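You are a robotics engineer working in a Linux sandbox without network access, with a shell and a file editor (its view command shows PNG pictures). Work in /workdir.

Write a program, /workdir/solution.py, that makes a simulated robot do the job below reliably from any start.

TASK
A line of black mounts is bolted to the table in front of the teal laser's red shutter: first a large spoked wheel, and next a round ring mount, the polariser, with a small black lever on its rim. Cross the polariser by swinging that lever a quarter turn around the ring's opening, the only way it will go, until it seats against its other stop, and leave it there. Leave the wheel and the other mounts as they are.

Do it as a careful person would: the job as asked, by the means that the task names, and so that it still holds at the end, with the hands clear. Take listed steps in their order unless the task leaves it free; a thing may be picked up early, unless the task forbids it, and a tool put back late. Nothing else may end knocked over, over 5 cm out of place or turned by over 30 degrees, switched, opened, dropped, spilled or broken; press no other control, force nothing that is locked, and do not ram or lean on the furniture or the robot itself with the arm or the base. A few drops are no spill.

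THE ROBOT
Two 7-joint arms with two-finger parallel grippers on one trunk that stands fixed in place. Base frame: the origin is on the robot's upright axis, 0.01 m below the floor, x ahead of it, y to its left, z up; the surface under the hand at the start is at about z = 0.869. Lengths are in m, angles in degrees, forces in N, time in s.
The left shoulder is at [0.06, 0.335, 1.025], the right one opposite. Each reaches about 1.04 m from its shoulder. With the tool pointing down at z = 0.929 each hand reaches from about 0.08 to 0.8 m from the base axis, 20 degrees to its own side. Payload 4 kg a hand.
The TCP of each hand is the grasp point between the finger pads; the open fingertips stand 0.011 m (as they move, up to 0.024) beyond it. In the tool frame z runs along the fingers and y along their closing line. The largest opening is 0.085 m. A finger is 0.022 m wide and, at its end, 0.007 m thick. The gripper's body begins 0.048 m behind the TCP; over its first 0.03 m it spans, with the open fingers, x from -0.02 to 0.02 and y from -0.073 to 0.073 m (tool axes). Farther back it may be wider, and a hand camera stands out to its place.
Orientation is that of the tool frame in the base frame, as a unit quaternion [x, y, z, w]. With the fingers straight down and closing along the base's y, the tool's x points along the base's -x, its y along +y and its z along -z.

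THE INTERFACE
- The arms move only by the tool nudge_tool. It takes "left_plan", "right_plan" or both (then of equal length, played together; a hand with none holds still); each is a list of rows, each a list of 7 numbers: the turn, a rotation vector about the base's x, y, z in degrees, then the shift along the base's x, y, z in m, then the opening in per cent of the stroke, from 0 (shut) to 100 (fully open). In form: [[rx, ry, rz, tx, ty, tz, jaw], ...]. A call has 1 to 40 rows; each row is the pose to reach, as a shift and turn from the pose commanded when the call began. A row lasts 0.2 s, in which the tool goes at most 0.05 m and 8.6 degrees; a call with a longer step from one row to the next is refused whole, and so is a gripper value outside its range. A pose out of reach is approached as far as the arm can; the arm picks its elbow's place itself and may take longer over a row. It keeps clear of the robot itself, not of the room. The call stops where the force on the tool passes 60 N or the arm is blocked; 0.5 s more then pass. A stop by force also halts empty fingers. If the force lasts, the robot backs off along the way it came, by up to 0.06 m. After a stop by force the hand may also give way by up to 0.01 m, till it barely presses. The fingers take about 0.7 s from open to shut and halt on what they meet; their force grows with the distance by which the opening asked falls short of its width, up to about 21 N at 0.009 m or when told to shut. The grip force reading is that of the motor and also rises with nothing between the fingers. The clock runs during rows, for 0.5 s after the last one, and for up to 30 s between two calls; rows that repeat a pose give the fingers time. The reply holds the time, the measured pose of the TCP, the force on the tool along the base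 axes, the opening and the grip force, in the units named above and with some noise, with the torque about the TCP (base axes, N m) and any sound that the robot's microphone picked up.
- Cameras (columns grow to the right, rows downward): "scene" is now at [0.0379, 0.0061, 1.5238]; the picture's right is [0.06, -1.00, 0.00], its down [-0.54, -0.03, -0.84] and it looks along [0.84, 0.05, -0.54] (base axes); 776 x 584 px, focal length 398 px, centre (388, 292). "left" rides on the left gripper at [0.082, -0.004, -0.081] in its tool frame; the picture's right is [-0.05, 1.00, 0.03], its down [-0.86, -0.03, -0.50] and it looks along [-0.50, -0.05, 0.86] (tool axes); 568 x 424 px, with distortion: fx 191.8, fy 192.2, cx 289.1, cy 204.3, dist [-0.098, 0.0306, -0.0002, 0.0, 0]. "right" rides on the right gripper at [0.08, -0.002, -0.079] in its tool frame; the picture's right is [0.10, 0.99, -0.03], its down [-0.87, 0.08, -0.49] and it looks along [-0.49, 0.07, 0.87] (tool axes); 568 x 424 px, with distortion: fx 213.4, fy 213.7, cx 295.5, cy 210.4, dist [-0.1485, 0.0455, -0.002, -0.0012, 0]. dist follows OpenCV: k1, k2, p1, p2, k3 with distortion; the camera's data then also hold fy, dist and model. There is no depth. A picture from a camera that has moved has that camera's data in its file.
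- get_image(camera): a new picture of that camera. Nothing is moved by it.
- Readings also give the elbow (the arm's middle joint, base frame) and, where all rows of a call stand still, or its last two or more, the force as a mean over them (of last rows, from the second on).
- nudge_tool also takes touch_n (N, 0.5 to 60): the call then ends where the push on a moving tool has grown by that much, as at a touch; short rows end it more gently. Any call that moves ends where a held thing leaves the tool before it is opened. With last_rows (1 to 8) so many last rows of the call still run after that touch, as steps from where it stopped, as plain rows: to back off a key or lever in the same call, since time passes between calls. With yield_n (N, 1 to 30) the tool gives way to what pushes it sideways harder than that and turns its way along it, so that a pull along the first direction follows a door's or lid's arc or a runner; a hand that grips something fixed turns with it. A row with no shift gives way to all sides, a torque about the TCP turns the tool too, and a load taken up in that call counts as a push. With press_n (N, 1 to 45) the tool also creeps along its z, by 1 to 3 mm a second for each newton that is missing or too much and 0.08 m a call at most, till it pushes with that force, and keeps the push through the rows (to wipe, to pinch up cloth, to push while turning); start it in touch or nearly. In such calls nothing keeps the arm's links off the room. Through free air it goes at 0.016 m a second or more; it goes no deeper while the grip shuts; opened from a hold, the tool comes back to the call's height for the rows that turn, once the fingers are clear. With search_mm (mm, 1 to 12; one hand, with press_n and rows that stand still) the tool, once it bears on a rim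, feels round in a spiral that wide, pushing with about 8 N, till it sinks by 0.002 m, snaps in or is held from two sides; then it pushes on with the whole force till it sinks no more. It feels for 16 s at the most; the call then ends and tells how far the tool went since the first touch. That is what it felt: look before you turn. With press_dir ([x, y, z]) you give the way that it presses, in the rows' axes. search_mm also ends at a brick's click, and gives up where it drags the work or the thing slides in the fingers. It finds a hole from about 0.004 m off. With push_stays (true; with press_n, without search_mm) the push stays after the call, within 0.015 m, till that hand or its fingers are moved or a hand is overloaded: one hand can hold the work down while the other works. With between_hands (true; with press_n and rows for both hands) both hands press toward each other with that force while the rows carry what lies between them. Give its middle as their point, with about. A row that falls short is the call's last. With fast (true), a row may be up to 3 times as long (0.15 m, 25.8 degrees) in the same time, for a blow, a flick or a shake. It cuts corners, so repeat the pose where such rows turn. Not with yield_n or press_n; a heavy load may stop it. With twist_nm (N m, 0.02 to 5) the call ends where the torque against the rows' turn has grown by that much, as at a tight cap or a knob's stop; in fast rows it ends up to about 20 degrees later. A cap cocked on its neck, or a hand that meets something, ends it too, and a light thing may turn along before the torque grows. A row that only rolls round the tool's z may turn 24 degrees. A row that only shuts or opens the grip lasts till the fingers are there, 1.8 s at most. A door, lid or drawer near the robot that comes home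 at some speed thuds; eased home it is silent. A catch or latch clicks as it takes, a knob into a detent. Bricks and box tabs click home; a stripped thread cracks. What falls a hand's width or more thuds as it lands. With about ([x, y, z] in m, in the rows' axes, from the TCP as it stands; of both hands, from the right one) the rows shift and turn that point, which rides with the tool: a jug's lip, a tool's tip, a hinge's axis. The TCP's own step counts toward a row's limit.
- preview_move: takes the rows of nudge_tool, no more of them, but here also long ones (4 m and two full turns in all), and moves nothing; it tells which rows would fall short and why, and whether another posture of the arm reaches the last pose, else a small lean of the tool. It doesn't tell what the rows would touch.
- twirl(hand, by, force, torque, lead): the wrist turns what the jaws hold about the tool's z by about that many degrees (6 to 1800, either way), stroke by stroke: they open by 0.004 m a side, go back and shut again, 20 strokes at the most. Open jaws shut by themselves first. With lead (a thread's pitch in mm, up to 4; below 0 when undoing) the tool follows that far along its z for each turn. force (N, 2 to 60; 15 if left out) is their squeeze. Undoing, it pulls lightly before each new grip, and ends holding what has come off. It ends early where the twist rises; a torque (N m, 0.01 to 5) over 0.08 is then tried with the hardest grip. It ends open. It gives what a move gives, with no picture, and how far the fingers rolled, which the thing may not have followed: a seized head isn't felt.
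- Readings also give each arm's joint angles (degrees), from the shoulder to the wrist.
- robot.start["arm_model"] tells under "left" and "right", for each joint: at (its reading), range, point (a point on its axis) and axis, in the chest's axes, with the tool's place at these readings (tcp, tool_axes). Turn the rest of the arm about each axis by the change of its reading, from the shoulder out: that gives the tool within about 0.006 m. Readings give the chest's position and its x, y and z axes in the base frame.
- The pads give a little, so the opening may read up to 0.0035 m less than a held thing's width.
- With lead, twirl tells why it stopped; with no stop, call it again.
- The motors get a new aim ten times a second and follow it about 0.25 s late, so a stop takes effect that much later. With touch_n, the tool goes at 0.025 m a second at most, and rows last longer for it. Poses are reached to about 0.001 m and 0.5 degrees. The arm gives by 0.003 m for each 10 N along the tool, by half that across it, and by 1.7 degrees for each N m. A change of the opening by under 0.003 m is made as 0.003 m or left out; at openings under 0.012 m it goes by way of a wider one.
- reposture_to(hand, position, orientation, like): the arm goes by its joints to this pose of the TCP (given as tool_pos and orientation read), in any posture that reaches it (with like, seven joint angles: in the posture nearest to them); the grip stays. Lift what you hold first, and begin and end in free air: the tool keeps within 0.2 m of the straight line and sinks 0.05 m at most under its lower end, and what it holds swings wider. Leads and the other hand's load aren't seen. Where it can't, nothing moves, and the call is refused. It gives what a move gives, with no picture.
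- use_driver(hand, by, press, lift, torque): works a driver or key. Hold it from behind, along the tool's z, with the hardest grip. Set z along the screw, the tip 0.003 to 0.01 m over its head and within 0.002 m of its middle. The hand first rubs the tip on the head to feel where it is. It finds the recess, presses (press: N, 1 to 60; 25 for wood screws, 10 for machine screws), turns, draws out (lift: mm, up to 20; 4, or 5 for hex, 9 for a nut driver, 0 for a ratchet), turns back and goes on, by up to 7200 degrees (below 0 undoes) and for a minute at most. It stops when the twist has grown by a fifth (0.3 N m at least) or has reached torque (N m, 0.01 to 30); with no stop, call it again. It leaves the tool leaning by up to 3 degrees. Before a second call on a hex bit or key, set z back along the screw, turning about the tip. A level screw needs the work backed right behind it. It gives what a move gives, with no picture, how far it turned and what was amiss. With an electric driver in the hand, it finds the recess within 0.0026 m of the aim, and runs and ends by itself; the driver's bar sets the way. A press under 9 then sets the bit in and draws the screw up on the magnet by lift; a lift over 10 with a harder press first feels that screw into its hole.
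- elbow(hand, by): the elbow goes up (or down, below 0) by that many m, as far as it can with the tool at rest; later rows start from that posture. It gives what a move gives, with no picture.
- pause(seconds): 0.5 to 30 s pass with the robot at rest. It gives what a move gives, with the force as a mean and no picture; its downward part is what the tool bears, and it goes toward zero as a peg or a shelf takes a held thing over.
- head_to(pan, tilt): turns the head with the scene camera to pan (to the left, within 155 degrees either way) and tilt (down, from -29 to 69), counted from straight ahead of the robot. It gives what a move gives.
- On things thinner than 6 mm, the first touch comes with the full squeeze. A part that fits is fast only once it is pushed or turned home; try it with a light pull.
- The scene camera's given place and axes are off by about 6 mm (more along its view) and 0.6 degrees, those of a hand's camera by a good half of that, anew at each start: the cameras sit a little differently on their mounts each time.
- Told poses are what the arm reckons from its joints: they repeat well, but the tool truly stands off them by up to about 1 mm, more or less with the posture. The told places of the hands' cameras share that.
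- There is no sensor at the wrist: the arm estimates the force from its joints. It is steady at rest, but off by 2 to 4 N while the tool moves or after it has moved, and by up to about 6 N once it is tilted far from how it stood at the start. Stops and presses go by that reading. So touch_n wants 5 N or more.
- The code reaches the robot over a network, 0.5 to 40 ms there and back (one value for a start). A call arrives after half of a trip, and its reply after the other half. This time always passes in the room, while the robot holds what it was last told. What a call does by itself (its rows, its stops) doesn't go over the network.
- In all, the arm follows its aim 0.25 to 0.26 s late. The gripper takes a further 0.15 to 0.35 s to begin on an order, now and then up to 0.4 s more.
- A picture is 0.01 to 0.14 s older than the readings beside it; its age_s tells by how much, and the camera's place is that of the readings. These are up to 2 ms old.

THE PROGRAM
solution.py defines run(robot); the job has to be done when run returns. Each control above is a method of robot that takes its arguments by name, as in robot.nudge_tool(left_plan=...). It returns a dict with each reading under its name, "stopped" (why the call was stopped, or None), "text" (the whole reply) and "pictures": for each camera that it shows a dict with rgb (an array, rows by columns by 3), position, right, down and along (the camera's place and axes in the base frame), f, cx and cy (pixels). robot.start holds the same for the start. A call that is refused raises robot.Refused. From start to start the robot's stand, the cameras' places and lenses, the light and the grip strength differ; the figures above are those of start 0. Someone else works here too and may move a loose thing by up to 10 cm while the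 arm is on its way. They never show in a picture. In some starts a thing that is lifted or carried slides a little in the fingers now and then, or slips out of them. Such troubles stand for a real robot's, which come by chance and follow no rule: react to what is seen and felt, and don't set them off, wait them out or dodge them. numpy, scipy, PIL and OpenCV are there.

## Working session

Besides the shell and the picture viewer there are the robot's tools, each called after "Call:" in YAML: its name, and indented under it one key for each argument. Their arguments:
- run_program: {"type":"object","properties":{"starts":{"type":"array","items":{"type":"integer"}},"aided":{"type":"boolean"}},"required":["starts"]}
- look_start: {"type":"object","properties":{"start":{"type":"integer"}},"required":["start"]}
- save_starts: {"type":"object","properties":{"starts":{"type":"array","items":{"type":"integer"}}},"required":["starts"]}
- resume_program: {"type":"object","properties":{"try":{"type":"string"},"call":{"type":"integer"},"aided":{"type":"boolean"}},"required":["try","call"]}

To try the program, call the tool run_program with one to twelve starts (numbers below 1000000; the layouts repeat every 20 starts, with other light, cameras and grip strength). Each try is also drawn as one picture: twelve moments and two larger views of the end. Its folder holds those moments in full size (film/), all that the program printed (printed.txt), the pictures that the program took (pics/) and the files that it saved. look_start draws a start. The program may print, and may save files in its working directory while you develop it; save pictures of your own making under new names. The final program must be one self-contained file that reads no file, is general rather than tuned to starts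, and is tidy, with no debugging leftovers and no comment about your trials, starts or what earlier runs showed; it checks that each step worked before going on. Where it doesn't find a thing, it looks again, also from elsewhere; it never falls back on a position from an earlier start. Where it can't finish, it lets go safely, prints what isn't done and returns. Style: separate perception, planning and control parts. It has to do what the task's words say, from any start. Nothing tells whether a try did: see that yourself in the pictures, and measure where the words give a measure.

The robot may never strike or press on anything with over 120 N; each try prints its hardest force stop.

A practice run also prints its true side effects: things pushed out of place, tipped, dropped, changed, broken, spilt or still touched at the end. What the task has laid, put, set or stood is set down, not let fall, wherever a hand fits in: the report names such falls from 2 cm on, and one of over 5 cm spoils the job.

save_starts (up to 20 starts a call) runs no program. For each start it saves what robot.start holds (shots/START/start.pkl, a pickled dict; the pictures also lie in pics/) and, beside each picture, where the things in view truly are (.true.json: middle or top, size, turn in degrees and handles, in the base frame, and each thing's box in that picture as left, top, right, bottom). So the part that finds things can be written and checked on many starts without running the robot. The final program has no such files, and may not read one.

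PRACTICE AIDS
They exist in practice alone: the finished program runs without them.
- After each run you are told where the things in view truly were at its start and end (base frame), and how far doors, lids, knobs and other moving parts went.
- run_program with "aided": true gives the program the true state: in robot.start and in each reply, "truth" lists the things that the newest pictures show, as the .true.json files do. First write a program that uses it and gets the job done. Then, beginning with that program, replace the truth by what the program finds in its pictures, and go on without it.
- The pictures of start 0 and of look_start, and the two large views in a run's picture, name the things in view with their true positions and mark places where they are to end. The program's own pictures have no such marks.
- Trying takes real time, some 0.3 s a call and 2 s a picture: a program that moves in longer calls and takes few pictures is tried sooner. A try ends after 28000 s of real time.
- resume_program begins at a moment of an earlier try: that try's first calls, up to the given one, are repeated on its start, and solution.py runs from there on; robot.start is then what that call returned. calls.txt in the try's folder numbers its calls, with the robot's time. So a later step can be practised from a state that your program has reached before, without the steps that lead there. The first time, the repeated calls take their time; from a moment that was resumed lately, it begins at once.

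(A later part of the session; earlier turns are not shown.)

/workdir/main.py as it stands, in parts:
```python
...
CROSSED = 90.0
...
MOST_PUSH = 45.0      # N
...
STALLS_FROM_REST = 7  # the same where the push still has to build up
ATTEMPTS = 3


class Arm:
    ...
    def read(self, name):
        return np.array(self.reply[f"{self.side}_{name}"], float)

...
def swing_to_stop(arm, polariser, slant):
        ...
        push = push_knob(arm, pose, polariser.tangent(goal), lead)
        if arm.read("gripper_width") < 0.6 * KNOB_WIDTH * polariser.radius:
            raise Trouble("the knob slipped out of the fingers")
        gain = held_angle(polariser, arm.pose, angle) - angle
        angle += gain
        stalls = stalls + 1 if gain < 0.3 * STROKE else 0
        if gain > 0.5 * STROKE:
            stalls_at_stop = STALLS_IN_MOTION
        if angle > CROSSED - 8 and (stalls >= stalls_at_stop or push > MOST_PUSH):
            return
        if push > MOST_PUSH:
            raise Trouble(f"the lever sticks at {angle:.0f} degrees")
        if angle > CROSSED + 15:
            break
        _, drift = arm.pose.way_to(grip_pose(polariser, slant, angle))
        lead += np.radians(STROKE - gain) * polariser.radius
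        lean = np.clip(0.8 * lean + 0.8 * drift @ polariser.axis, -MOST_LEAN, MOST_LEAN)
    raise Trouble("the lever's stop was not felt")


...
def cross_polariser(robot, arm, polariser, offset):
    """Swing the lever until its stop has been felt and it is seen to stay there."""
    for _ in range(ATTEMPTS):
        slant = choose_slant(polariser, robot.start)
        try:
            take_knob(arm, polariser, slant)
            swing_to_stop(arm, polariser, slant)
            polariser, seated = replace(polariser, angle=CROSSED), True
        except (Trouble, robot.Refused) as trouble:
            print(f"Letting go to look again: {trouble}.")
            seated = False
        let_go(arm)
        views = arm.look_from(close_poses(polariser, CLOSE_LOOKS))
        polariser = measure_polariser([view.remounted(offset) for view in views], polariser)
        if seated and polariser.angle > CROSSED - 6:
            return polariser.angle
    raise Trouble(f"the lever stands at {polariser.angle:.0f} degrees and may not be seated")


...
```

Call:
resume_program:
  try: "021_start4305"
  call: 20
  aided: true

```text
start 4305: the program ran to its end; ended at 88 s after 32 calls; force stops 0; side effects: none; picture: runs/024_start4305/film.png
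truly, at the start (base frame, m): polariser lever middle [0.986, 0.005, 0.953], turned to 0.0 degrees (shut 0.0, open 90.0); grey glass filter middle [0.723, 0.127, 0.879], turned -54.0 degrees; long steel post middle [0.752, 0.225, 0.899], turned -35.0 degrees; red glass filter middle [0.742, 0.1, 0.879], turned -54.0 degrees
truly, at the end (base frame, m): polariser lever middle [0.977, 0.005, 0.944], turned to 90.0 degrees (shut 0.0, open 90.0); post holder thumbscrew middle [0.817, -0.063, 0.897], turned to 0.0 degrees (shut 0.0, open 360.0); blue glass filter middle [0.762, 0.073, 0.879], turned -54.0 degrees; filter wheel middle [0.993, 0.176, 0.971], turned to 0.0 degrees (shut 0.0, open 270.0); red glass filter middle [0.742, 0.1, 0.879], turned -54.0 degrees; short steel post middle [0.786, 0.157, 0.887], turned -106.0 degrees; beam viewing card middle [0.733, -0.153, 0.85], turned -143.0 degrees; hex key middle [0.81, -0.223, 0.852], turned 21.0 degrees; filter rack middle [0.739, 0.104, 0.862], turned -54.0 degrees; grey glass filter middle [0.723, 0.127, 0.879], turned -54.0 degrees; lint-free wipe middle [1.14, 0.031, 0.85], its own corners [[1.043, 0.072, 0.849], [1.043, 0.072, 0.85], [1.233, 0.08, 0.85], [1.233, 0.081, 0.849]], 52% lying open; long steel post middle [0.752, 0.225, 0.899], turned -35.0 degrees; beam shutter middle [1.019, 0.3, 0.963], turned to -0.0 degrees (shut 0.0, open 70.0); screw dish middle [1.224, -0.185, 0.869], turned -41.0 degrees; power meter middle [0.779, -0.404, 0.89], turned -92.0 degrees; laser safety glasses middle [0.769, 0.362, 0.873], turned -32.0 degrees
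truly, parts that move: polariser lever turns from 0 (shut) to 90 (open) degrees: 0 at the start, 0 to 90 on the way, 90 at the end; filter wheel turns from 0 (shut) to 270 (open) degrees: 0 at the start, 0 to 0 on the way, 0 at the end; post holder thumbscrew turns from 0 (shut) to 360 (open) degrees: 0 at the start, 0 to 0 on the way, 0 at the end; beam shutter turns from 0 (shut) to 70 (open) degrees: -0 at the start, -0 to -0 on the way, -0 at the end; laser power knob turns from 0 (shut) to 270 (open) degrees: 135 at the start, 135 to 135 on the way, 135 at the end
0/4N/tw0.2/d12/w10.9/g31  0/19N/tw-0.3/d12/w11.9/g39  2/27N/tw-0.8/d11/w11.9/g38  3/38N/tw-1.4/d12/w11.9/g38  8/37N/tw-1.1/d12/w11.2/g32  12/37N/tw-1.1/d13/w11.6/g35  16/36N/tw-1.3/d13/w11.6/g35  20/36N/tw-1.3/d14/w11.9/g36  24/35N/tw-1.0/d14/w11.9/g37  28/33N/tw-1.2/d15/w11.9/g38  32/33N/tw-1.2/d15/w12.2/g39  35/31N/tw-1.0/d16/w11.9/g40  39/31N/tw-0.5/d16/w11.6/g38  43/29N/tw-0.6/d17/w11.9/g40  46/28N/tw-0.8/d17/w11.9/g42  49/25N/tw-0.3/d17/w12.2/g41  52/23N/tw-0.2/d17/w12.2/g43  54/21N/tw-0.0/d18/w12.2/g43  58/20N/tw0.3/d18/w12.2/g42  62/17N/tw0.3/d19/w12.2/g40  65/18N/tw0.6/d19/w11.9/g41  69/19N/tw0.4/d19/w11.9/g40  73/18N/tw0.2/d19/w11.9/g39  -818/-21N/tw0.3/d96/w11.6/g37  267/-21N/tw0.4/d92/w11.6/g36  451/24N/tw0.6/d19/w11.6/g37  1522/25N/tw0.2/d15/w12.9/g47
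```

```bash
cd /workdir && python3 - <<'E'
s=open('main.py').read()
def rep(a,b):
    global s
    assert s.count(a)==1,(s.count(a),a)
    s=s.replace(a,b)
rep('''        if angle > CROSSED - 8 and (stalls >= stalls_at_stop or push > MOST_PUSH):
            return
        if push > MOST_PUSH:
''','''        strained = stalls > 0 and push > MOST_PUSH
        if angle > NEAR_STOP and (strained or stalls >= stalls_at_stop):
            return
        if strained:
''')
rep("polariser.angle > CROSSED - 6","polariser.angle > NEAR_STOP")
rep("ATTEMPTS = 3\n","NEAR_STOP = CROSSED - 5\nATTEMPTS = 3\n")
open('main.py','w').write(s)
E
cp main.py solution.py; cp main.py sol_v3.py; python3 -c "import solution"; awk 'length>100' solution.py
```

```text
(no output)
```

Call:
run_program:
  starts: [7705,7725,7708,7714,7712,7711,7702,7718,7709,7716]

```text
start 7705: the program ran to its end; ended at 91 s after 54 calls; force stops 0; side effects: none; picture: runs/025_start7705/film.png
truly, at the start (base frame, m): polariser lever middle [0.986, 0.005, 0.953], turned to 0.0 degrees (shut 0.0, open 90.0); beam viewing card middle [0.733, -0.153, 0.85], turned -143.0 degrees; post holder thumbscrew middle [0.817, -0.063, 0.897], turned to 0.0 degrees (shut 0.0, open 360.0)
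truly, at the end (base frame, m): polariser lever middle [0.977, 0.005, 0.944], turned to 90.0 degrees (shut 0.0, open 90.0); post holder thumbscrew middle [0.817, -0.063, 0.897], turned to 0.0 degrees (shut 0.0, open 360.0); hex key middle [0.81, -0.223, 0.852], turned 21.0 degrees; flip beam block middle [1.046, -0.265, 0.926], turned to 90.0 degrees (shut 0.0, open 90.0); beam viewing card middle [0.733, -0.153, 0.85], turned -143.0 degrees; blue glass filter middle [0.762, 0.073, 0.879], turned -54.0 degrees; filter wheel middle [0.993, 0.176, 0.971], turned to 0.0 degrees (shut 0.0, open 270.0); red glass filter middle [0.742, 0.1, 0.879], turned -54.0 degrees; short steel post middle [0.786, 0.157, 0.887], turned -106.0 degrees; filter rack middle [0.739, 0.104, 0.862], turned -54.0 degrees; grey glass filter middle [0.723, 0.127, 0.879], turned -54.0 degrees; lint-free wipe middle [1.14, 0.031, 0.85], its own corners [[1.043, 0.072, 0.849], [1.043, 0.072, 0.85], [1.233, 0.08, 0.85], [1.233, 0.081, 0.849]], 52% lying open; power meter middle [0.779, -0.404, 0.89], turned -92.0 degrees; long steel post middle [0.752, 0.225, 0.899], turned -35.0 degrees; sensor lead middle [0.924, -0.444, 0.879]; screw dish middle [1.224, -0.185, 0.869], turned -41.0 degrees
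truly, parts that move: polariser lever turns from 0 (shut) to 90 (open) degrees: 0 at the start, 0 to 90 on the way, 90 at the end; post holder thumbscrew turns from 0 (shut) to 360 (open) degrees: 0 at the start, 0 to 0 on the way, 0 at the end; meter on key slides from 0 (shut) to 1 (open) mm: -0 at the start, -0 to -0 on the way, -0 at the end; meter zero key slides from 0 (shut) to 1 (open) mm: -0 at the start, -0 to -0 on the way, -0 at the end; flip beam block turns from 0 (shut) to 90 (open) degrees: 90 at the start, 90 to 90 on the way, 90 at the end; filter wheel turns from 0 (shut) to 270 (open) degrees: 0 at the start, 0 to 0 on the way, 0 at the end; beam shutter turns from 0 (shut) to 70 (open) degrees: -0 at the start, -0 to -0 on the way, -0 at the end; laser power knob turns from 0 (shut) to 270 (open) degrees: 135 at the start, 135 to 135 on the way, 135 at the end
The polariser is crossed: its lever is on the stop, seen at 91 degrees.

start 7725: the program ran to its end; ended at 92 s after 53 calls; force stops 0; side effects: none; picture: runs/025_start7725/film.png
truly, at the start (base frame, m): polariser lever middle [0.986, 0.005, 0.953], turned to 0.0 degrees (shut 0.0, open 90.0); grey glass filter middle [0.723, 0.127, 0.879], turned -54.0 degrees; long steel post middle [0.752, 0.225, 0.899], turned -35.0 degrees
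truly, at the end (base frame, m): polariser lever middle [0.977, 0.005, 0.944], turned to 90.0 degrees (shut 0.0, open 90.0); hex key middle [0.81, -0.223, 0.852], turned 21.0 degrees; flip beam block middle [1.046, -0.265, 0.926], turned to 90.0 degrees (shut 0.0, open 90.0); blue glass filter middle [0.762, 0.073, 0.879], turned -54.0 degrees; beam viewing card middle [0.733, -0.153, 0.85], turned -143.0 degrees; filter wheel middle [0.993, 0.176, 0.971], turned to 0.0 degrees (shut 0.0, open 270.0); red glass filter middle [0.742, 0.1, 0.879], turned -54.0 degrees; short steel post middle [0.786, 0.157, 0.887], turned -106.0 degrees; filter rack middle [0.739, 0.104, 0.862], turned -54.0 degrees; grey glass filter middle [0.723, 0.127, 0.879], turned -54.0 degrees; lint-free wipe middle [1.14, 0.031, 0.85], its own corners [[1.043, 0.072, 0.849], [1.043, 0.072, 0.85], [1.233, 0.08, 0.85], [1.233, 0.081, 0.849]], 52% lying open; long steel post middle [0.752, 0.225, 0.899], turned -35.0 degrees; power meter middle [0.779, -0.404, 0.89], turned -92.0 degrees; sensor lead middle [0.924, -0.444, 0.879]; screw dish middle [1.224, -0.185, 0.869], turned -41.0 degrees; beam shutter middle [1.019, 0.3, 0.963], turned to -0.0 degrees (shut 0.0, open 70.0)
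truly, parts that move: polariser lever turns from 0 (shut) to 90 (open) degrees: 0 at the start, 0 to 90 on the way, 90 at the end; meter on key slides from 0 (shut) to 1 (open) mm: -0 at the start, -0 to -0 on the way, -0 at the end; post holder thumbscrew turns from 0 (shut) to 360 (open) degrees: 0 at the start, 0 to 0 on the way, 0 at the end; meter zero key slides from 0 (shut) to 1 (open) mm: -0 at the start, -0 to -0 on the way, -0 at the end; flip beam block turns from 0 (shut) to 90 (open) degrees: 90 at the start, 90 to 90 on the way, 90 at the end; filter wheel turns from 0 (shut) to 270 (open) degrees: 0 at the start, 0 to 0 on the way, 0 at the end; beam shutter turns from 0 (shut) to 70 (open) degrees: -0 at the start, -0 to -0 on the way, -0 at the end; laser power knob turns from 0 (shut) to 270 (open) degrees: 135 at the start, 135 to 135 on the way, 135 at the end
The polariser is crossed: its lever is on the stop, seen at 93 degrees.

start 7708: the program ran to its end; ended at 90 s after 51 calls; force stops 0; side effects: none; picture: runs/025_start7708/film.png
truly, at the start (base frame, m): polariser lever middle [0.922, 0.069, 1.071], turned to 0.0 degrees (shut 0.0, open 90.0); grey glass filter middle [0.634, 0.152, 0.987], turned -35.0 degrees; long steel post middle [0.614, 0.312, 1.01], turned -24.0 degrees; red glass filter middle [0.664, 0.131, 0.987], turned -35.0 degrees; filter rack middle [0.659, 0.134, 0.968], turned -35.0 degrees; beam viewing card middle [0.673, -0.116, 0.955], turned -79.0 degrees; laser safety glasses middle [0.597, 0.45, 0.981], turned -80.0 degrees; blue glass filter middle [0.695, 0.11, 0.987], turned -35.0 degrees
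truly, at the end (base frame, m): polariser lever middle [0.912, 0.068, 1.061], turned to 90.0 degrees (shut 0.0, open 90.0); post holder thumbscrew middle [0.746, -0.037, 1.008], turned to 0.0 degrees (shut 0.0, open 360.0); blue glass filter middle [0.695, 0.11, 0.987], turned -35.0 degrees; laser safety glasses middle [0.597, 0.45, 0.981], turned -80.0 degrees; beam viewing card middle [0.673, -0.116, 0.955], turned -79.0 degrees; flip beam block middle [1.037, -0.221, 1.041], turned to 90.0 degrees (shut 0.0, open 90.0); filter wheel middle [0.9, 0.26, 1.091], turned to 0.0 degrees (shut 0.0, open 270.0); red glass filter middle [0.664, 0.131, 0.987], turned -35.0 degrees; hex key middle [0.761, -0.234, 0.957], turned -8.0 degrees; filter rack middle [0.659, 0.134, 0.968], turned -35.0 degrees; long steel post middle [0.614, 0.312, 1.01], turned -24.0 degrees; grey glass filter middle [0.634, 0.152, 0.987], turned -35.0 degrees; short steel post middle [0.713, 0.232, 0.997], turned -49.0 degrees; lint-free wipe middle [1.088, 0.125, 0.955], its own corners [[0.973, 0.153, 0.955], [0.973, 0.153, 0.955], [1.182, 0.197, 0.955], [1.182, 0.197, 0.955]], 52% lying open; power meter middle [0.766, -0.422, 1.0], turned -83.0 degrees
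truly, parts that move: polariser lever turns from 0 (shut) to 90 (open) degrees: 0 at the start, 0 to 90 on the way, 90 at the end; post holder thumbscrew turns from 0 (shut) to 360 (open) degrees: 0 at the start, 0 to 0 on the way, 0 at the end; meter on key slides from 0 (shut) to 2 (open) mm: -0 at the start, -0 to -0 on the way, -0 at the end; meter zero key slides from 0 (shut) to 2 (open) mm: -0 at the start, -0 to -0 on the way, -0 at the end; filter wheel turns from 0 (shut) to 270 (open) degrees: 0 at the start, 0 to 0 on the way, 0 at the end; flip beam block turns from 0 (shut) to 90 (open) degrees: 90 at the start, 90 to 90 on the way, 90 at the end; beam shutter turns from 0 (shut) to 70 (open) degrees: -0 at the start, -0 to -0 on the way, -0 at the end
The polariser is crossed: its lever is on the stop, seen at 91 degrees.

start 7714: the program ran to its end; ended at 88 s after 52 calls; force stops 0; side effects: none; picture: runs/025_start7714/film.png
truly, at the start (base frame, m): polariser lever middle [0.957, 0.009, 0.981], turned to 0.0 degrees (shut 0.0, open 90.0); long steel post middle [0.703, 0.222, 0.925], turned -128.0 degrees; blue glass filter middle [0.698, 0.059, 0.904], turned -143.0 degrees; red glass filter middle [0.725, 0.08, 0.904], turned -143.0 degrees; laser safety glasses middle [0.699, 0.358, 0.899], turned -26.0 degrees; filter rack middle [0.73, 0.083, 0.887], turned -143.0 degrees; grey glass filter middle [0.752, 0.1, 0.904], turned -143.0 degrees; beam viewing card middle [0.711, -0.115, 0.875], turned -122.0 degrees; short steel post middle [0.777, 0.199, 0.913], turned -89.0 degrees
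truly, at the end (base frame, m): polariser lever middle [0.948, 0.008, 0.972], turned to 90.0 degrees (shut 0.0, open 90.0); post holder thumbscrew middle [0.793, -0.081, 0.923], turned to 0.0 degrees (shut 0.0, open 360.0); beam viewing card middle [0.711, -0.115, 0.875], turned -122.0 degrees; flip beam block middle [1.051, -0.259, 0.953], turned to 90.0 degrees (shut 0.0, open 90.0); filter wheel middle [0.944, 0.183, 0.999], turned to 0.0 degrees (shut 0.0, open 270.0); red glass filter middle [0.725, 0.08, 0.904], turned -143.0 degrees; hex key middle [0.812, -0.273, 0.877], turned -14.0 degrees; grey glass filter middle [0.752, 0.1, 0.904], turned -143.0 degrees; blue glass filter middle [0.698, 0.059, 0.904], turned -143.0 degrees; filter rack middle [0.73, 0.083, 0.887], turned -143.0 degrees; short steel post middle [0.777, 0.199, 0.913], turned -89.0 degrees; lint-free wipe middle [1.11, 0.053, 0.875], its own corners [[1.006, 0.083, 0.875], [1.006, 0.083, 0.875], [1.198, 0.115, 0.875], [1.198, 0.115, 0.875]], 52% lying open; power meter middle [0.796, -0.432, 0.916], turned -86.0 degrees; long steel post middle [0.703, 0.222, 0.925], turned -128.0 degrees; laser safety glasses middle [0.699, 0.358, 0.899], turned -26.0 degrees; sensor lead middle [0.952, -0.449, 0.905]
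truly, parts that move: polariser lever turns from 0 (shut) to 90 (open) degrees: 0 at the start, 0 to 90 on the way, 90 at the end; post holder thumbscrew turns from 0 (shut) to 360 (open) degrees: 0 at the start, 0 to 0 on the way, 0 at the end; meter on key slides from 0 (shut) to 1 (open) mm: -0 at the start, -0 to -0 on the way, -0 at the end; meter zero key slides from 0 (shut) to 1 (open) mm: -0 at the start, -0 to -0 on the way, -0 at the end; flip beam block turns from 0 (shut) to 90 (open) degrees: 90 at the start, 90 to 90 on the way, 90 at the end; filter wheel turns from 0 (shut) to 270 (open) degrees: 0 at the start, 0 to 0 on the way, 0 at the end; beam shutter turns from 0 (shut) to 70 (open) degrees: -0 at the start, -0 to -0 on the way, -0 at the end; laser power knob turns from 0 (shut) to 270 (open) degrees: 135 at the start, 135 to 135 on the way, 135 at the end
The polariser is crossed: its lever is on the stop, seen at 90 degrees.

start 7712: the program ran to its end; ended at 86 s after 51 calls; force stops 0; side effects: none; picture: runs/025_start7712/film.png
truly, at the start (base frame, m): polariser lever middle [0.929, 0.048, 0.978], turned to 0.0 degrees (shut 0.0, open 90.0); long steel post middle [0.682, 0.215, 0.923], turned -45.0 degrees; laser safety glasses middle [0.65, 0.402, 0.897], turned -86.0 degrees; blue glass filter middle [0.686, 0.084, 0.903], turned -126.0 degrees; red glass filter middle [0.705, 0.111, 0.903], turned -126.0 degrees; beam viewing card middle [0.614, -0.142, 0.873], turned -45.0 degrees; short steel post middle [0.731, 0.26, 0.911], turned -72.0 degrees; grey glass filter middle [0.725, 0.139, 0.903], turned -126.0 degrees; filter rack middle [0.709, 0.116, 0.885], turned -126.0 degrees
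truly, at the end (base frame, m): polariser lever middle [0.92, 0.047, 0.969], turned to 90.0 degrees (shut 0.0, open 90.0); post holder thumbscrew middle [0.767, -0.04, 0.921], turned to 0.0 degrees (shut 0.0, open 360.0); flip beam block middle [1.021, -0.217, 0.951], turned to 90.0 degrees (shut 0.0, open 90.0); blue glass filter middle [0.686, 0.084, 0.903], turned -126.0 degrees; red glass filter middle [0.705, 0.111, 0.903], turned -126.0 degrees; filter wheel middle [0.916, 0.22, 0.996], turned to 0.0 degrees (shut 0.0, open 270.0); grey glass filter middle [0.725, 0.139, 0.903], turned -126.0 degrees; filter rack middle [0.709, 0.116, 0.885], turned -126.0 degrees; hex key middle [0.742, -0.257, 0.875], turned 22.0 degrees; beam viewing card middle [0.614, -0.142, 0.873], turned -45.0 degrees; laser safety glasses middle [0.65, 0.402, 0.897], turned -86.0 degrees; long steel post middle [0.682, 0.215, 0.923], turned -45.0 degrees; lint-free wipe middle [1.08, 0.092, 0.873], its own corners [[0.978, 0.122, 0.873], [0.978, 0.122, 0.874], [1.168, 0.153, 0.874], [1.168, 0.153, 0.873]], 52% lying open; screw dish middle [1.144, -0.113, 0.893], turned -142.0 degrees; short steel post middle [0.731, 0.26, 0.911], turned -72.0 degrees; power meter middle [0.769, -0.387, 0.914], turned -86.0 degrees
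truly, parts that move: polariser lever turns from 0 (shut) to 90 (open) degrees: 0 at the start, 0 to 90 on the way, 90 at the end; post holder thumbscrew turns from 0 (shut) to 360 (open) degrees: 0 at the start, 0 to 0 on the way, 0 at the end; meter on key slides from 0 (shut) to 1 (open) mm: -0 at the start, -0 to -0 on the way, -0 at the end; meter zero key slides from 0 (shut) to 1 (open) mm: -0 at the start, -0 to -0 on the way, -0 at the end; filter wheel turns from 0 (shut) to 270 (open) degrees: 0 at the start, 0 to 0 on the way, 0 at the end; flip beam block turns from 0 (shut) to 90 (open) degrees: 90 at the start, 90 to 90 on the way, 90 at the end; beam shutter turns from 0 (shut) to 70 (open) degrees: -0 at the start, -0 to -0 on the way, -0 at the end
The polariser is crossed: its lever is on the stop, seen at 91 degrees.

start 7711: the program ran to its end; ended at 89 s after 52 calls; force stops 0; side effects: none; picture: runs/025_start7711/film.png
truly, at the start (base frame, m): polariser lever middle [0.849, 0.138, 0.956], turned to 0.0 degrees (shut 0.0, open 90.0); long steel post middle [0.537, 0.338, 0.902], turned -71.0 degrees; short steel post middle [0.668, 0.355, 0.89], turned -97.0 degrees; laser safety glasses middle [0.635, 0.501, 0.875], turned -118.0 degrees; blue glass filter middle [0.67, 0.143, 0.881], turned -133.0 degrees; red glass filter middle [0.693, 0.168, 0.881], turned -133.0 degrees; grey glass filter middle [0.716, 0.192, 0.881], turned -133.0 degrees; filter rack middle [0.697, 0.172, 0.864], turned -133.0 degrees; meter on key middle [0.587, -0.31, 0.904], slid to -0.0 (shut 0.0, open 0.001); beam viewing card middle [0.569, 0.044, 0.852], turned -65.0 degrees; post holder thumbscrew middle [0.679, 0.073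, 0.899], turned to 0.0 degrees (shut 0.0, open 360.0); power meter middle [0.637, -0.268, 0.892], turned -93.0 degrees; cap screw middle [0.513, -0.348, 0.856], turned -33.0 degrees; meter zero key middle [0.587, -0.31, 0.873], slid to -0.0 (shut 0.0, open 0.001)
truly, at the end (base frame, m): polariser lever middle [0.84, 0.139, 0.947], turned to 90.0 degrees (shut 0.0, open 90.0); post holder thumbscrew middle [0.679, 0.073, 0.899], turned to 0.0 degrees (shut 0.0, open 360.0); blue glass filter middle [0.67, 0.143, 0.881], turned -133.0 degrees; red glass filter middle [0.693, 0.168, 0.881], turned -133.0 degrees; grey glass filter middle [0.716, 0.192, 0.881], turned -133.0 degrees; filter rack middle [0.697, 0.172, 0.864], turned -133.0 degrees; hex key middle [0.686, -0.082, 0.854], turned -44.0 degrees; flip beam block middle [0.905, -0.133, 0.929], turned to 90.0 degrees (shut 0.0, open 90.0); beam viewing card middle [0.569, 0.044, 0.852], turned -65.0 degrees; filter wheel middle [0.858, 0.308, 0.973], turned to 0.0 degrees (shut 0.0, open 270.0); long steel post middle [0.537, 0.338, 0.902], turned -71.0 degrees; lint-free wipe middle [1.002, 0.162, 0.852], its own corners [[0.906, 0.204, 0.852], [0.906, 0.204, 0.853], [1.096, 0.21, 0.853], [1.096, 0.21, 0.852]], 52% lying open; laser safety glasses middle [0.635, 0.501, 0.875], turned -118.0 degrees; short steel post middle [0.668, 0.355, 0.89], turned -97.0 degrees; power meter middle [0.637, -0.268, 0.892], turned -93.0 degrees; screw dish middle [1.043, -0.116, 0.872], turned -148.0 degrees
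truly, parts that move: polariser lever turns from 0 (shut) to 90 (open) degrees: 0 at the start, 0 to 90 on the way, 90 at the end; meter on key slides from 0 (shut) to 1 (open) mm: -0 at the start, -0 to -0 on the way, -0 at the end; post holder thumbscrew turns from 0 (shut) to 360 (open) degrees: 0 at the start, 0 to 0 on the way, 0 at the end; meter zero key slides from 0 (shut) to 1 (open) mm: -0 at the start, -0 to -0 on the way, -0 at the end; flip beam block turns from 0 (shut) to 90 (open) degrees: 90 at the start, 90 to 90 on the way, 90 at the end; filter wheel turns from 0 (shut) to 270 (open) degrees: 0 at the start, 0 to 0 on the way, 0 at the end; beam shutter turns from 0 (shut) to 70 (open) degrees: -0 at the start, -0 to -0 on the way, -0 at the end
The polariser is crossed: its lever is on the stop, seen at 91 degrees.

start 7702: the program ran to its end; ended at 91 s after 54 calls; force stops 0; side effects: none; picture: runs/025_start7702/film.png
truly, at the start (base frame, m): polariser lever middle [0.893, -0.199, 1.066], turned to 0.0 degrees (shut 0.0, open 90.0); long steel post middle [0.606, 0.097, 1.007], turned -60.0 degrees; beam viewing card middle [0.539, -0.317, 0.952], turned -123.0 degrees; blue glass filter middle [0.608, -0.191, 0.984], turned -126.0 degrees; short steel post middle [0.659, 0.069, 0.993], turned -132.0 degrees; red glass filter middle [0.629, -0.161, 0.984], turned -126.0 degrees; laser safety glasses middle [0.688, 0.233, 0.978], turned -97.0 degrees; filter rack middle [0.633, -0.156, 0.965], turned -126.0 degrees; grey glass filter middle [0.651, -0.131, 0.984], turned -126.0 degrees; post holder thumbscrew middle [0.701, -0.258, 1.004], turned to 0.0 degrees (shut 0.0, open 360.0)
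truly, at the end (base frame, m): polariser lever middle [0.883, -0.197, 1.056], turned to 90.0 degrees (shut 0.0, open 90.0); post holder thumbscrew middle [0.701, -0.258, 1.004], turned to 0.0 degrees (shut 0.0, open 360.0); red glass filter middle [0.629, -0.161, 0.984], turned -126.0 degrees; blue glass filter middle [0.608, -0.191, 0.984], turned -126.0 degrees; grey glass filter middle [0.651, -0.131, 0.984], turned -126.0 degrees; filter rack middle [0.633, -0.156, 0.965], turned -126.0 degrees; flip beam block middle [0.935, -0.501, 1.037], turned to 90.0 degrees (shut 0.0, open 90.0); filter wheel middle [0.916, -0.011, 1.086], turned to 0.0 degrees (shut 0.0, open 270.0); hex key middle [0.641, -0.422, 0.954], turned -66.0 degrees; beam viewing card middle [0.539, -0.317, 0.952], turned -123.0 degrees; lint-free wipe middle [1.064, -0.184, 0.952], its own corners [[0.961, -0.13, 0.952], [0.961, -0.13, 0.952], [1.17, -0.137, 0.952], [1.17, -0.137, 0.952]], 52% lying open; laser safety glasses middle [0.688, 0.233, 0.978], turned -97.0 degrees; screw dish middle [1.091, -0.457, 0.973], turned -64.0 degrees; short steel post middle [0.659, 0.069, 0.993], turned -132.0 degrees; power meter middle [0.629, -0.63, 0.996], turned -97.0 degrees
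truly, parts that move: polariser lever turns from 0 (shut) to 90 (open) degrees: 0 at the start, 0 to 90 on the way, 90 at the end; post holder thumbscrew turns from 0 (shut) to 360 (open) degrees: 0 at the start, 0 to 0 on the way, 0 at the end; filter wheel turns from 0 (shut) to 270 (open) degrees: 0 at the start, 0 to 0 on the way, 0 at the end; beam shutter turns from 0 (shut) to 70 (open) degrees: -0 at the start, -0 to -0 on the way, -0 at the end; flip beam block turns from 0 (shut) to 90 (open) degrees: 90 at the start, 90 to 90 on the way, 90 at the end; meter on key slides from 0 (shut) to 2 (open) mm: -0 at the start, -0 to -0 on the way, -0 at the end
The polariser is crossed: its lever is on the stop, seen at 91 degrees.

start 7718: the program ran to its end; ended at 93 s after 53 calls; force stops 0; side effects: none; picture: runs/025_start7718/film.png
truly, at the start (base frame, m): polariser lever middle [0.921, 0.035, 1.07], turned to 0.0 degrees (shut 0.0, open 90.0); beam viewing card middle [0.607, -0.097, 0.954], turned -42.0 degrees; grey glass filter middle [0.633, 0.149, 0.987], turned -73.0 degrees; red glass filter middle [0.644, 0.114, 0.987], turned -73.0 degrees; filter rack middle [0.642, 0.12, 0.968], turned -73.0 degrees; blue glass filter middle [0.654, 0.078, 0.987], turned -73.0 degrees; long steel post middle [0.661, 0.287, 1.01], turned -141.0 degrees; hex key middle [0.668, -0.204, 0.956], turned -30.0 degrees; meter on key middle [0.597, -0.448, 1.012], slid to -0.0 (shut 0.0, open 0.002)
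truly, at the end (base frame, m): polariser lever middle [0.911, 0.036, 1.06], turned to 90.0 degrees (shut 0.0, open 90.0); post holder thumbscrew middle [0.727, -0.027, 1.007], turned to 0.0 degrees (shut 0.0, open 360.0); blue glass filter middle [0.654, 0.078, 0.987], turned -73.0 degrees; flip beam block middle [0.966, -0.272, 1.04], turned to 90.0 degrees (shut 0.0, open 90.0); red glass filter middle [0.644, 0.114, 0.987], turned -73.0 degrees; filter wheel middle [0.944, 0.225, 1.09], turned to 0.0 degrees (shut 0.0, open 270.0); beam viewing card middle [0.607, -0.097, 0.954], turned -42.0 degrees; hex key middle [0.668, -0.204, 0.956], turned -30.0 degrees; filter rack middle [0.642, 0.12, 0.968], turned -73.0 degrees; grey glass filter middle [0.633, 0.149, 0.987], turned -73.0 degrees; short steel post middle [0.767, 0.241, 0.996], turned -148.0 degrees; lint-free wipe middle [1.095, 0.05, 0.954], its own corners [[0.99, 0.105, 0.954], [0.99, 0.105, 0.955], [1.202, 0.098, 0.955], [1.202, 0.098, 0.954]], 52% lying open; laser safety glasses middle [0.701, 0.453, 0.98], turned -60.0 degrees; long steel post middle [0.661, 0.287, 1.01], turned -141.0 degrees; power meter middle [0.656, -0.404, 0.999], turned -97.0 degrees
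truly, parts that move: polariser lever turns from 0 (shut) to 90 (open) degrees: 0 at the start, 0 to 90 on the way, 90 at the end; meter on key slides from 0 (shut) to 2 (open) mm: -0 at the start, -0 to -0 on the way, -0 at the end; post holder thumbscrew turns from 0 (shut) to 360 (open) degrees: 0 at the start, 0 to 0 on the way, 0 at the end; meter zero key slides from 0 (shut) to 2 (open) mm: -0 at the start, -0 to -0 on the way, -0 at the end; flip beam block turns from 0 (shut) to 90 (open) degrees: 90 at the start, 90 to 90 on the way, 90 at the end; filter wheel turns from 0 (shut) to 270 (open) degrees: 0 at the start, 0 to 0 on the way, 0 at the end; beam shutter turns from 0 (shut) to 70 (open) degrees: -0 at the start, -0 to -0 on the way, -0 at the end; laser power knob turns from 0 (shut) to 270 (open) degrees: 135 at the start, 135 to 135 on the way, 135 at the end
The polariser is crossed: its lever is on the stop, seen at 92 degrees.

start 7709: the program ran to its end; ended at 88 s after 52 calls; force stops 0; side effects: none; picture: runs/025_start7709/film.png
truly, at the start (base frame, m): polariser lever middle [0.912, -0.077, 0.954], turned to 0.0 degrees (shut 0.0, open 90.0); beam viewing card middle [0.595, -0.187, 0.85], turned -71.0 degrees; long steel post middle [0.604, 0.169, 0.9], turned -94.0 degrees; blue glass filter middle [0.661, -0.062, 0.879], turned -103.0 degrees; red glass filter middle [0.668, -0.029, 0.879], turned -103.0 degrees; post holder thumbscrew middle [0.745, -0.151, 0.897], turned to 0.0 degrees (shut 0.0, open 360.0); filter rack middle [0.67, -0.024, 0.862], turned -103.0 degrees; short steel post middle [0.68, 0.16, 0.888], turned -135.0 degrees; grey glass filter middle [0.676, 0.003, 0.879], turned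 -103.0 degrees; hex key middle [0.681, -0.35, 0.852], turned 19.0 degrees; laser safety glasses middle [0.668, 0.295, 0.873], turned -120.0 degrees
truly, at the end (base frame, m): polariser lever middle [0.903, -0.077, 0.945], turned to 90.0 degrees (shut 0.0, open 90.0); post holder thumbscrew middle [0.745, -0.151, 0.897], turned to 0.0 degrees (shut 0.0, open 360.0); blue glass filter middle [0.661, -0.062, 0.879], turned -103.0 degrees; flip beam block middle [0.981, -0.345, 0.927], turned to 90.0 degrees (shut 0.0, open 90.0); red glass filter middle [0.668, -0.029, 0.879], turned -103.0 degrees; filter wheel middle [0.914, 0.094, 0.971], turned to 0.0 degrees (shut 0.0, open 270.0); grey glass filter middle [0.676, 0.003, 0.879], turned -103.0 degrees; filter rack middle [0.67, -0.024, 0.862], turned -103.0 degrees; hex key middle [0.681, -0.35, 0.852], turned 19.0 degrees; beam viewing card middle [0.595, -0.187, 0.85], turned -71.0 degrees; lint-free wipe middle [1.065, -0.046, 0.85], its own corners [[0.966, -0.008, 0.85], [0.966, -0.009, 0.851], [1.156, 0.007, 0.85], [1.156, 0.007, 0.85]], 52% lying open; power meter middle [0.719, -0.493, 0.89], turned -90.0 degrees; laser safety glasses middle [0.668, 0.295, 0.873], turned -120.0 degrees; short steel post middle [0.68, 0.16, 0.888], turned -135.0 degrees; sensor lead middle [0.872, -0.524, 0.879]; screw dish middle [1.152, -0.261, 0.87], turned -120.0 degrees
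truly, parts that move: polariser lever turns from 0 (shut) to 90 (open) degrees: 0 at the start, 0 to 90 on the way, 90 at the end; post holder thumbscrew turns from 0 (shut) to 360 (open) degrees: 0 at the start, 0 to 0 on the way, 0 at the end; meter on key slides from 0 (shut) to 1 (open) mm: -0 at the start, -0 to -0 on the way, -0 at the end; meter zero key slides from 0 (shut) to 1 (open) mm: -0 at the start, -0 to -0 on the way, -0 at the end; flip beam block turns from 0 (shut) to 90 (open) degrees: 90 at the start, 90 to 90 on the way, 90 at the end; filter wheel turns from 0 (shut) to 270 (open) degrees: 0 at the start, 0 to 0 on the way, 0 at the end; beam shutter turns from 0 (shut) to 70 (open) degrees: -0 at the start, -0 to -0 on the way, -0 at the end; laser power knob turns from 0 (shut) to 270 (open) degrees: 135 at the start, 135 to 135 on the way, 135 at the end
The polariser is crossed: its lever is on the stop, seen at 91 degrees.

start 7716: the program ran to its end; ended at 88 s after 53 calls; force stops 0; side effects: none; picture: runs/025_start7716/film.png
truly, at the start (base frame, m): polariser lever middle [0.908, 0.028, 0.947], turned to 0.0 degrees (shut 0.0, open 90.0); beam viewing card middle [0.58, -0.153, 0.845], turned -66.0 degrees; meter on key middle [0.627, -0.397, 0.896], slid to -0.0 (shut 0.0, open 0.001); cap screw middle [0.567, -0.418, 0.849], turned -48.0 degrees; power meter middle [0.678, -0.358, 0.884], turned -96.0 degrees; meter zero key middle [0.627, -0.397, 0.866], slid to -0.0 (shut 0.0, open 0.001); hex key middle [0.725, -0.186, 0.847], turned -53.0 degrees; blue glass filter middle [0.645, 0.06, 0.874], turned -99.0 degrees; cap screw middle [0.573, -0.452, 0.849], turned 14.0 degrees; post holder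 thumbscrew middle [0.737, -0.027, 0.891], turned to 0.0 degrees (shut 0.0, open 360.0); red glass filter middle [0.65, 0.093, 0.874], turned -99.0 degrees; cap screw middle [0.582, -0.492, 0.849], turned 44.0 degrees; filter rack middle [0.651, 0.098, 0.857], turned -99.0 degrees; grey glass filter middle [0.656, 0.125, 0.874], turned -99.0 degrees
truly, at the end (base frame, m): polariser lever middle [0.899, 0.029, 0.938], turned to 90.0 degrees (shut 0.0, open 90.0); post holder thumbscrew middle [0.737, -0.027, 0.891], turned to 0.0 degrees (shut 0.0, open 360.0); blue glass filter middle [0.645, 0.06, 0.874], turned -99.0 degrees; hex key middle [0.725, -0.186, 0.847], turned -53.0 degrees; red glass filter middle [0.65, 0.093, 0.874], turned -99.0 degrees; filter wheel middle [0.926, 0.195, 0.964], turned to 0.0 degrees (shut 0.0, open 270.0); grey glass filter middle [0.656, 0.125, 0.874], turned -99.0 degrees; filter rack middle [0.651, 0.098, 0.857], turned -99.0 degrees; beam viewing card middle [0.58, -0.153, 0.845], turned -66.0 degrees; lint-free wipe middle [1.059, 0.043, 0.845], its own corners [[0.967, 0.09, 0.845], [0.967, 0.09, 0.846], [1.153, 0.086, 0.846], [1.153, 0.086, 0.845]], 52% lying open; long steel post middle [0.665, 0.232, 0.894], turned -119.0 degrees; power meter middle [0.678, -0.358, 0.884], turned -96.0 degrees; short steel post middle [0.746, 0.264, 0.882], turned -135.0 degrees; screw dish middle [1.121, -0.192, 0.864], turned -76.0 degrees; beam shutter middle [0.959, 0.315, 0.956], turned to -0.0 degrees (shut 0.0, open 70.0); meter on key middle [0.627, -0.397, 0.896], slid to -0.0 (shut 0.0, open 0.001)
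truly, parts that move: polariser lever turns from 0 (shut) to 90 (open) degrees: 0 at the start, 0 to 90 on the way, 90 at the end; meter on key slides from 0 (shut) to 1 (open) mm: -0 at the start, -0 to -0 on the way, -0 at the end; meter zero key slides from 0 (shut) to 1 (open) mm: -0 at the start, -0 to -0 on the way, -0 at the end; post holder thumbscrew turns from 0 (shut) to 360 (open) degrees: 0 at the start, 0 to 0 on the way, 0 at the end; flip beam block turns from 0 (shut) to 90 (open) degrees: 90 at the start, 90 to 90 on the way, 90 at the end; filter wheel turns from 0 (shut) to 270 (open) degrees: 0 at the start, 0 to 0 on the way, 0 at the end; beam shutter turns from 0 (shut) to 70 (open) degrees: -0 at the start, -0 to -0 on the way, -0 at the end; laser power knob turns from 0 (shut) to 270 (open) degrees: 135 at the start, 135 to 135 on the way, 135 at the end
The polariser is crossed: its lever is on the stop, seen at 92 degrees.
```

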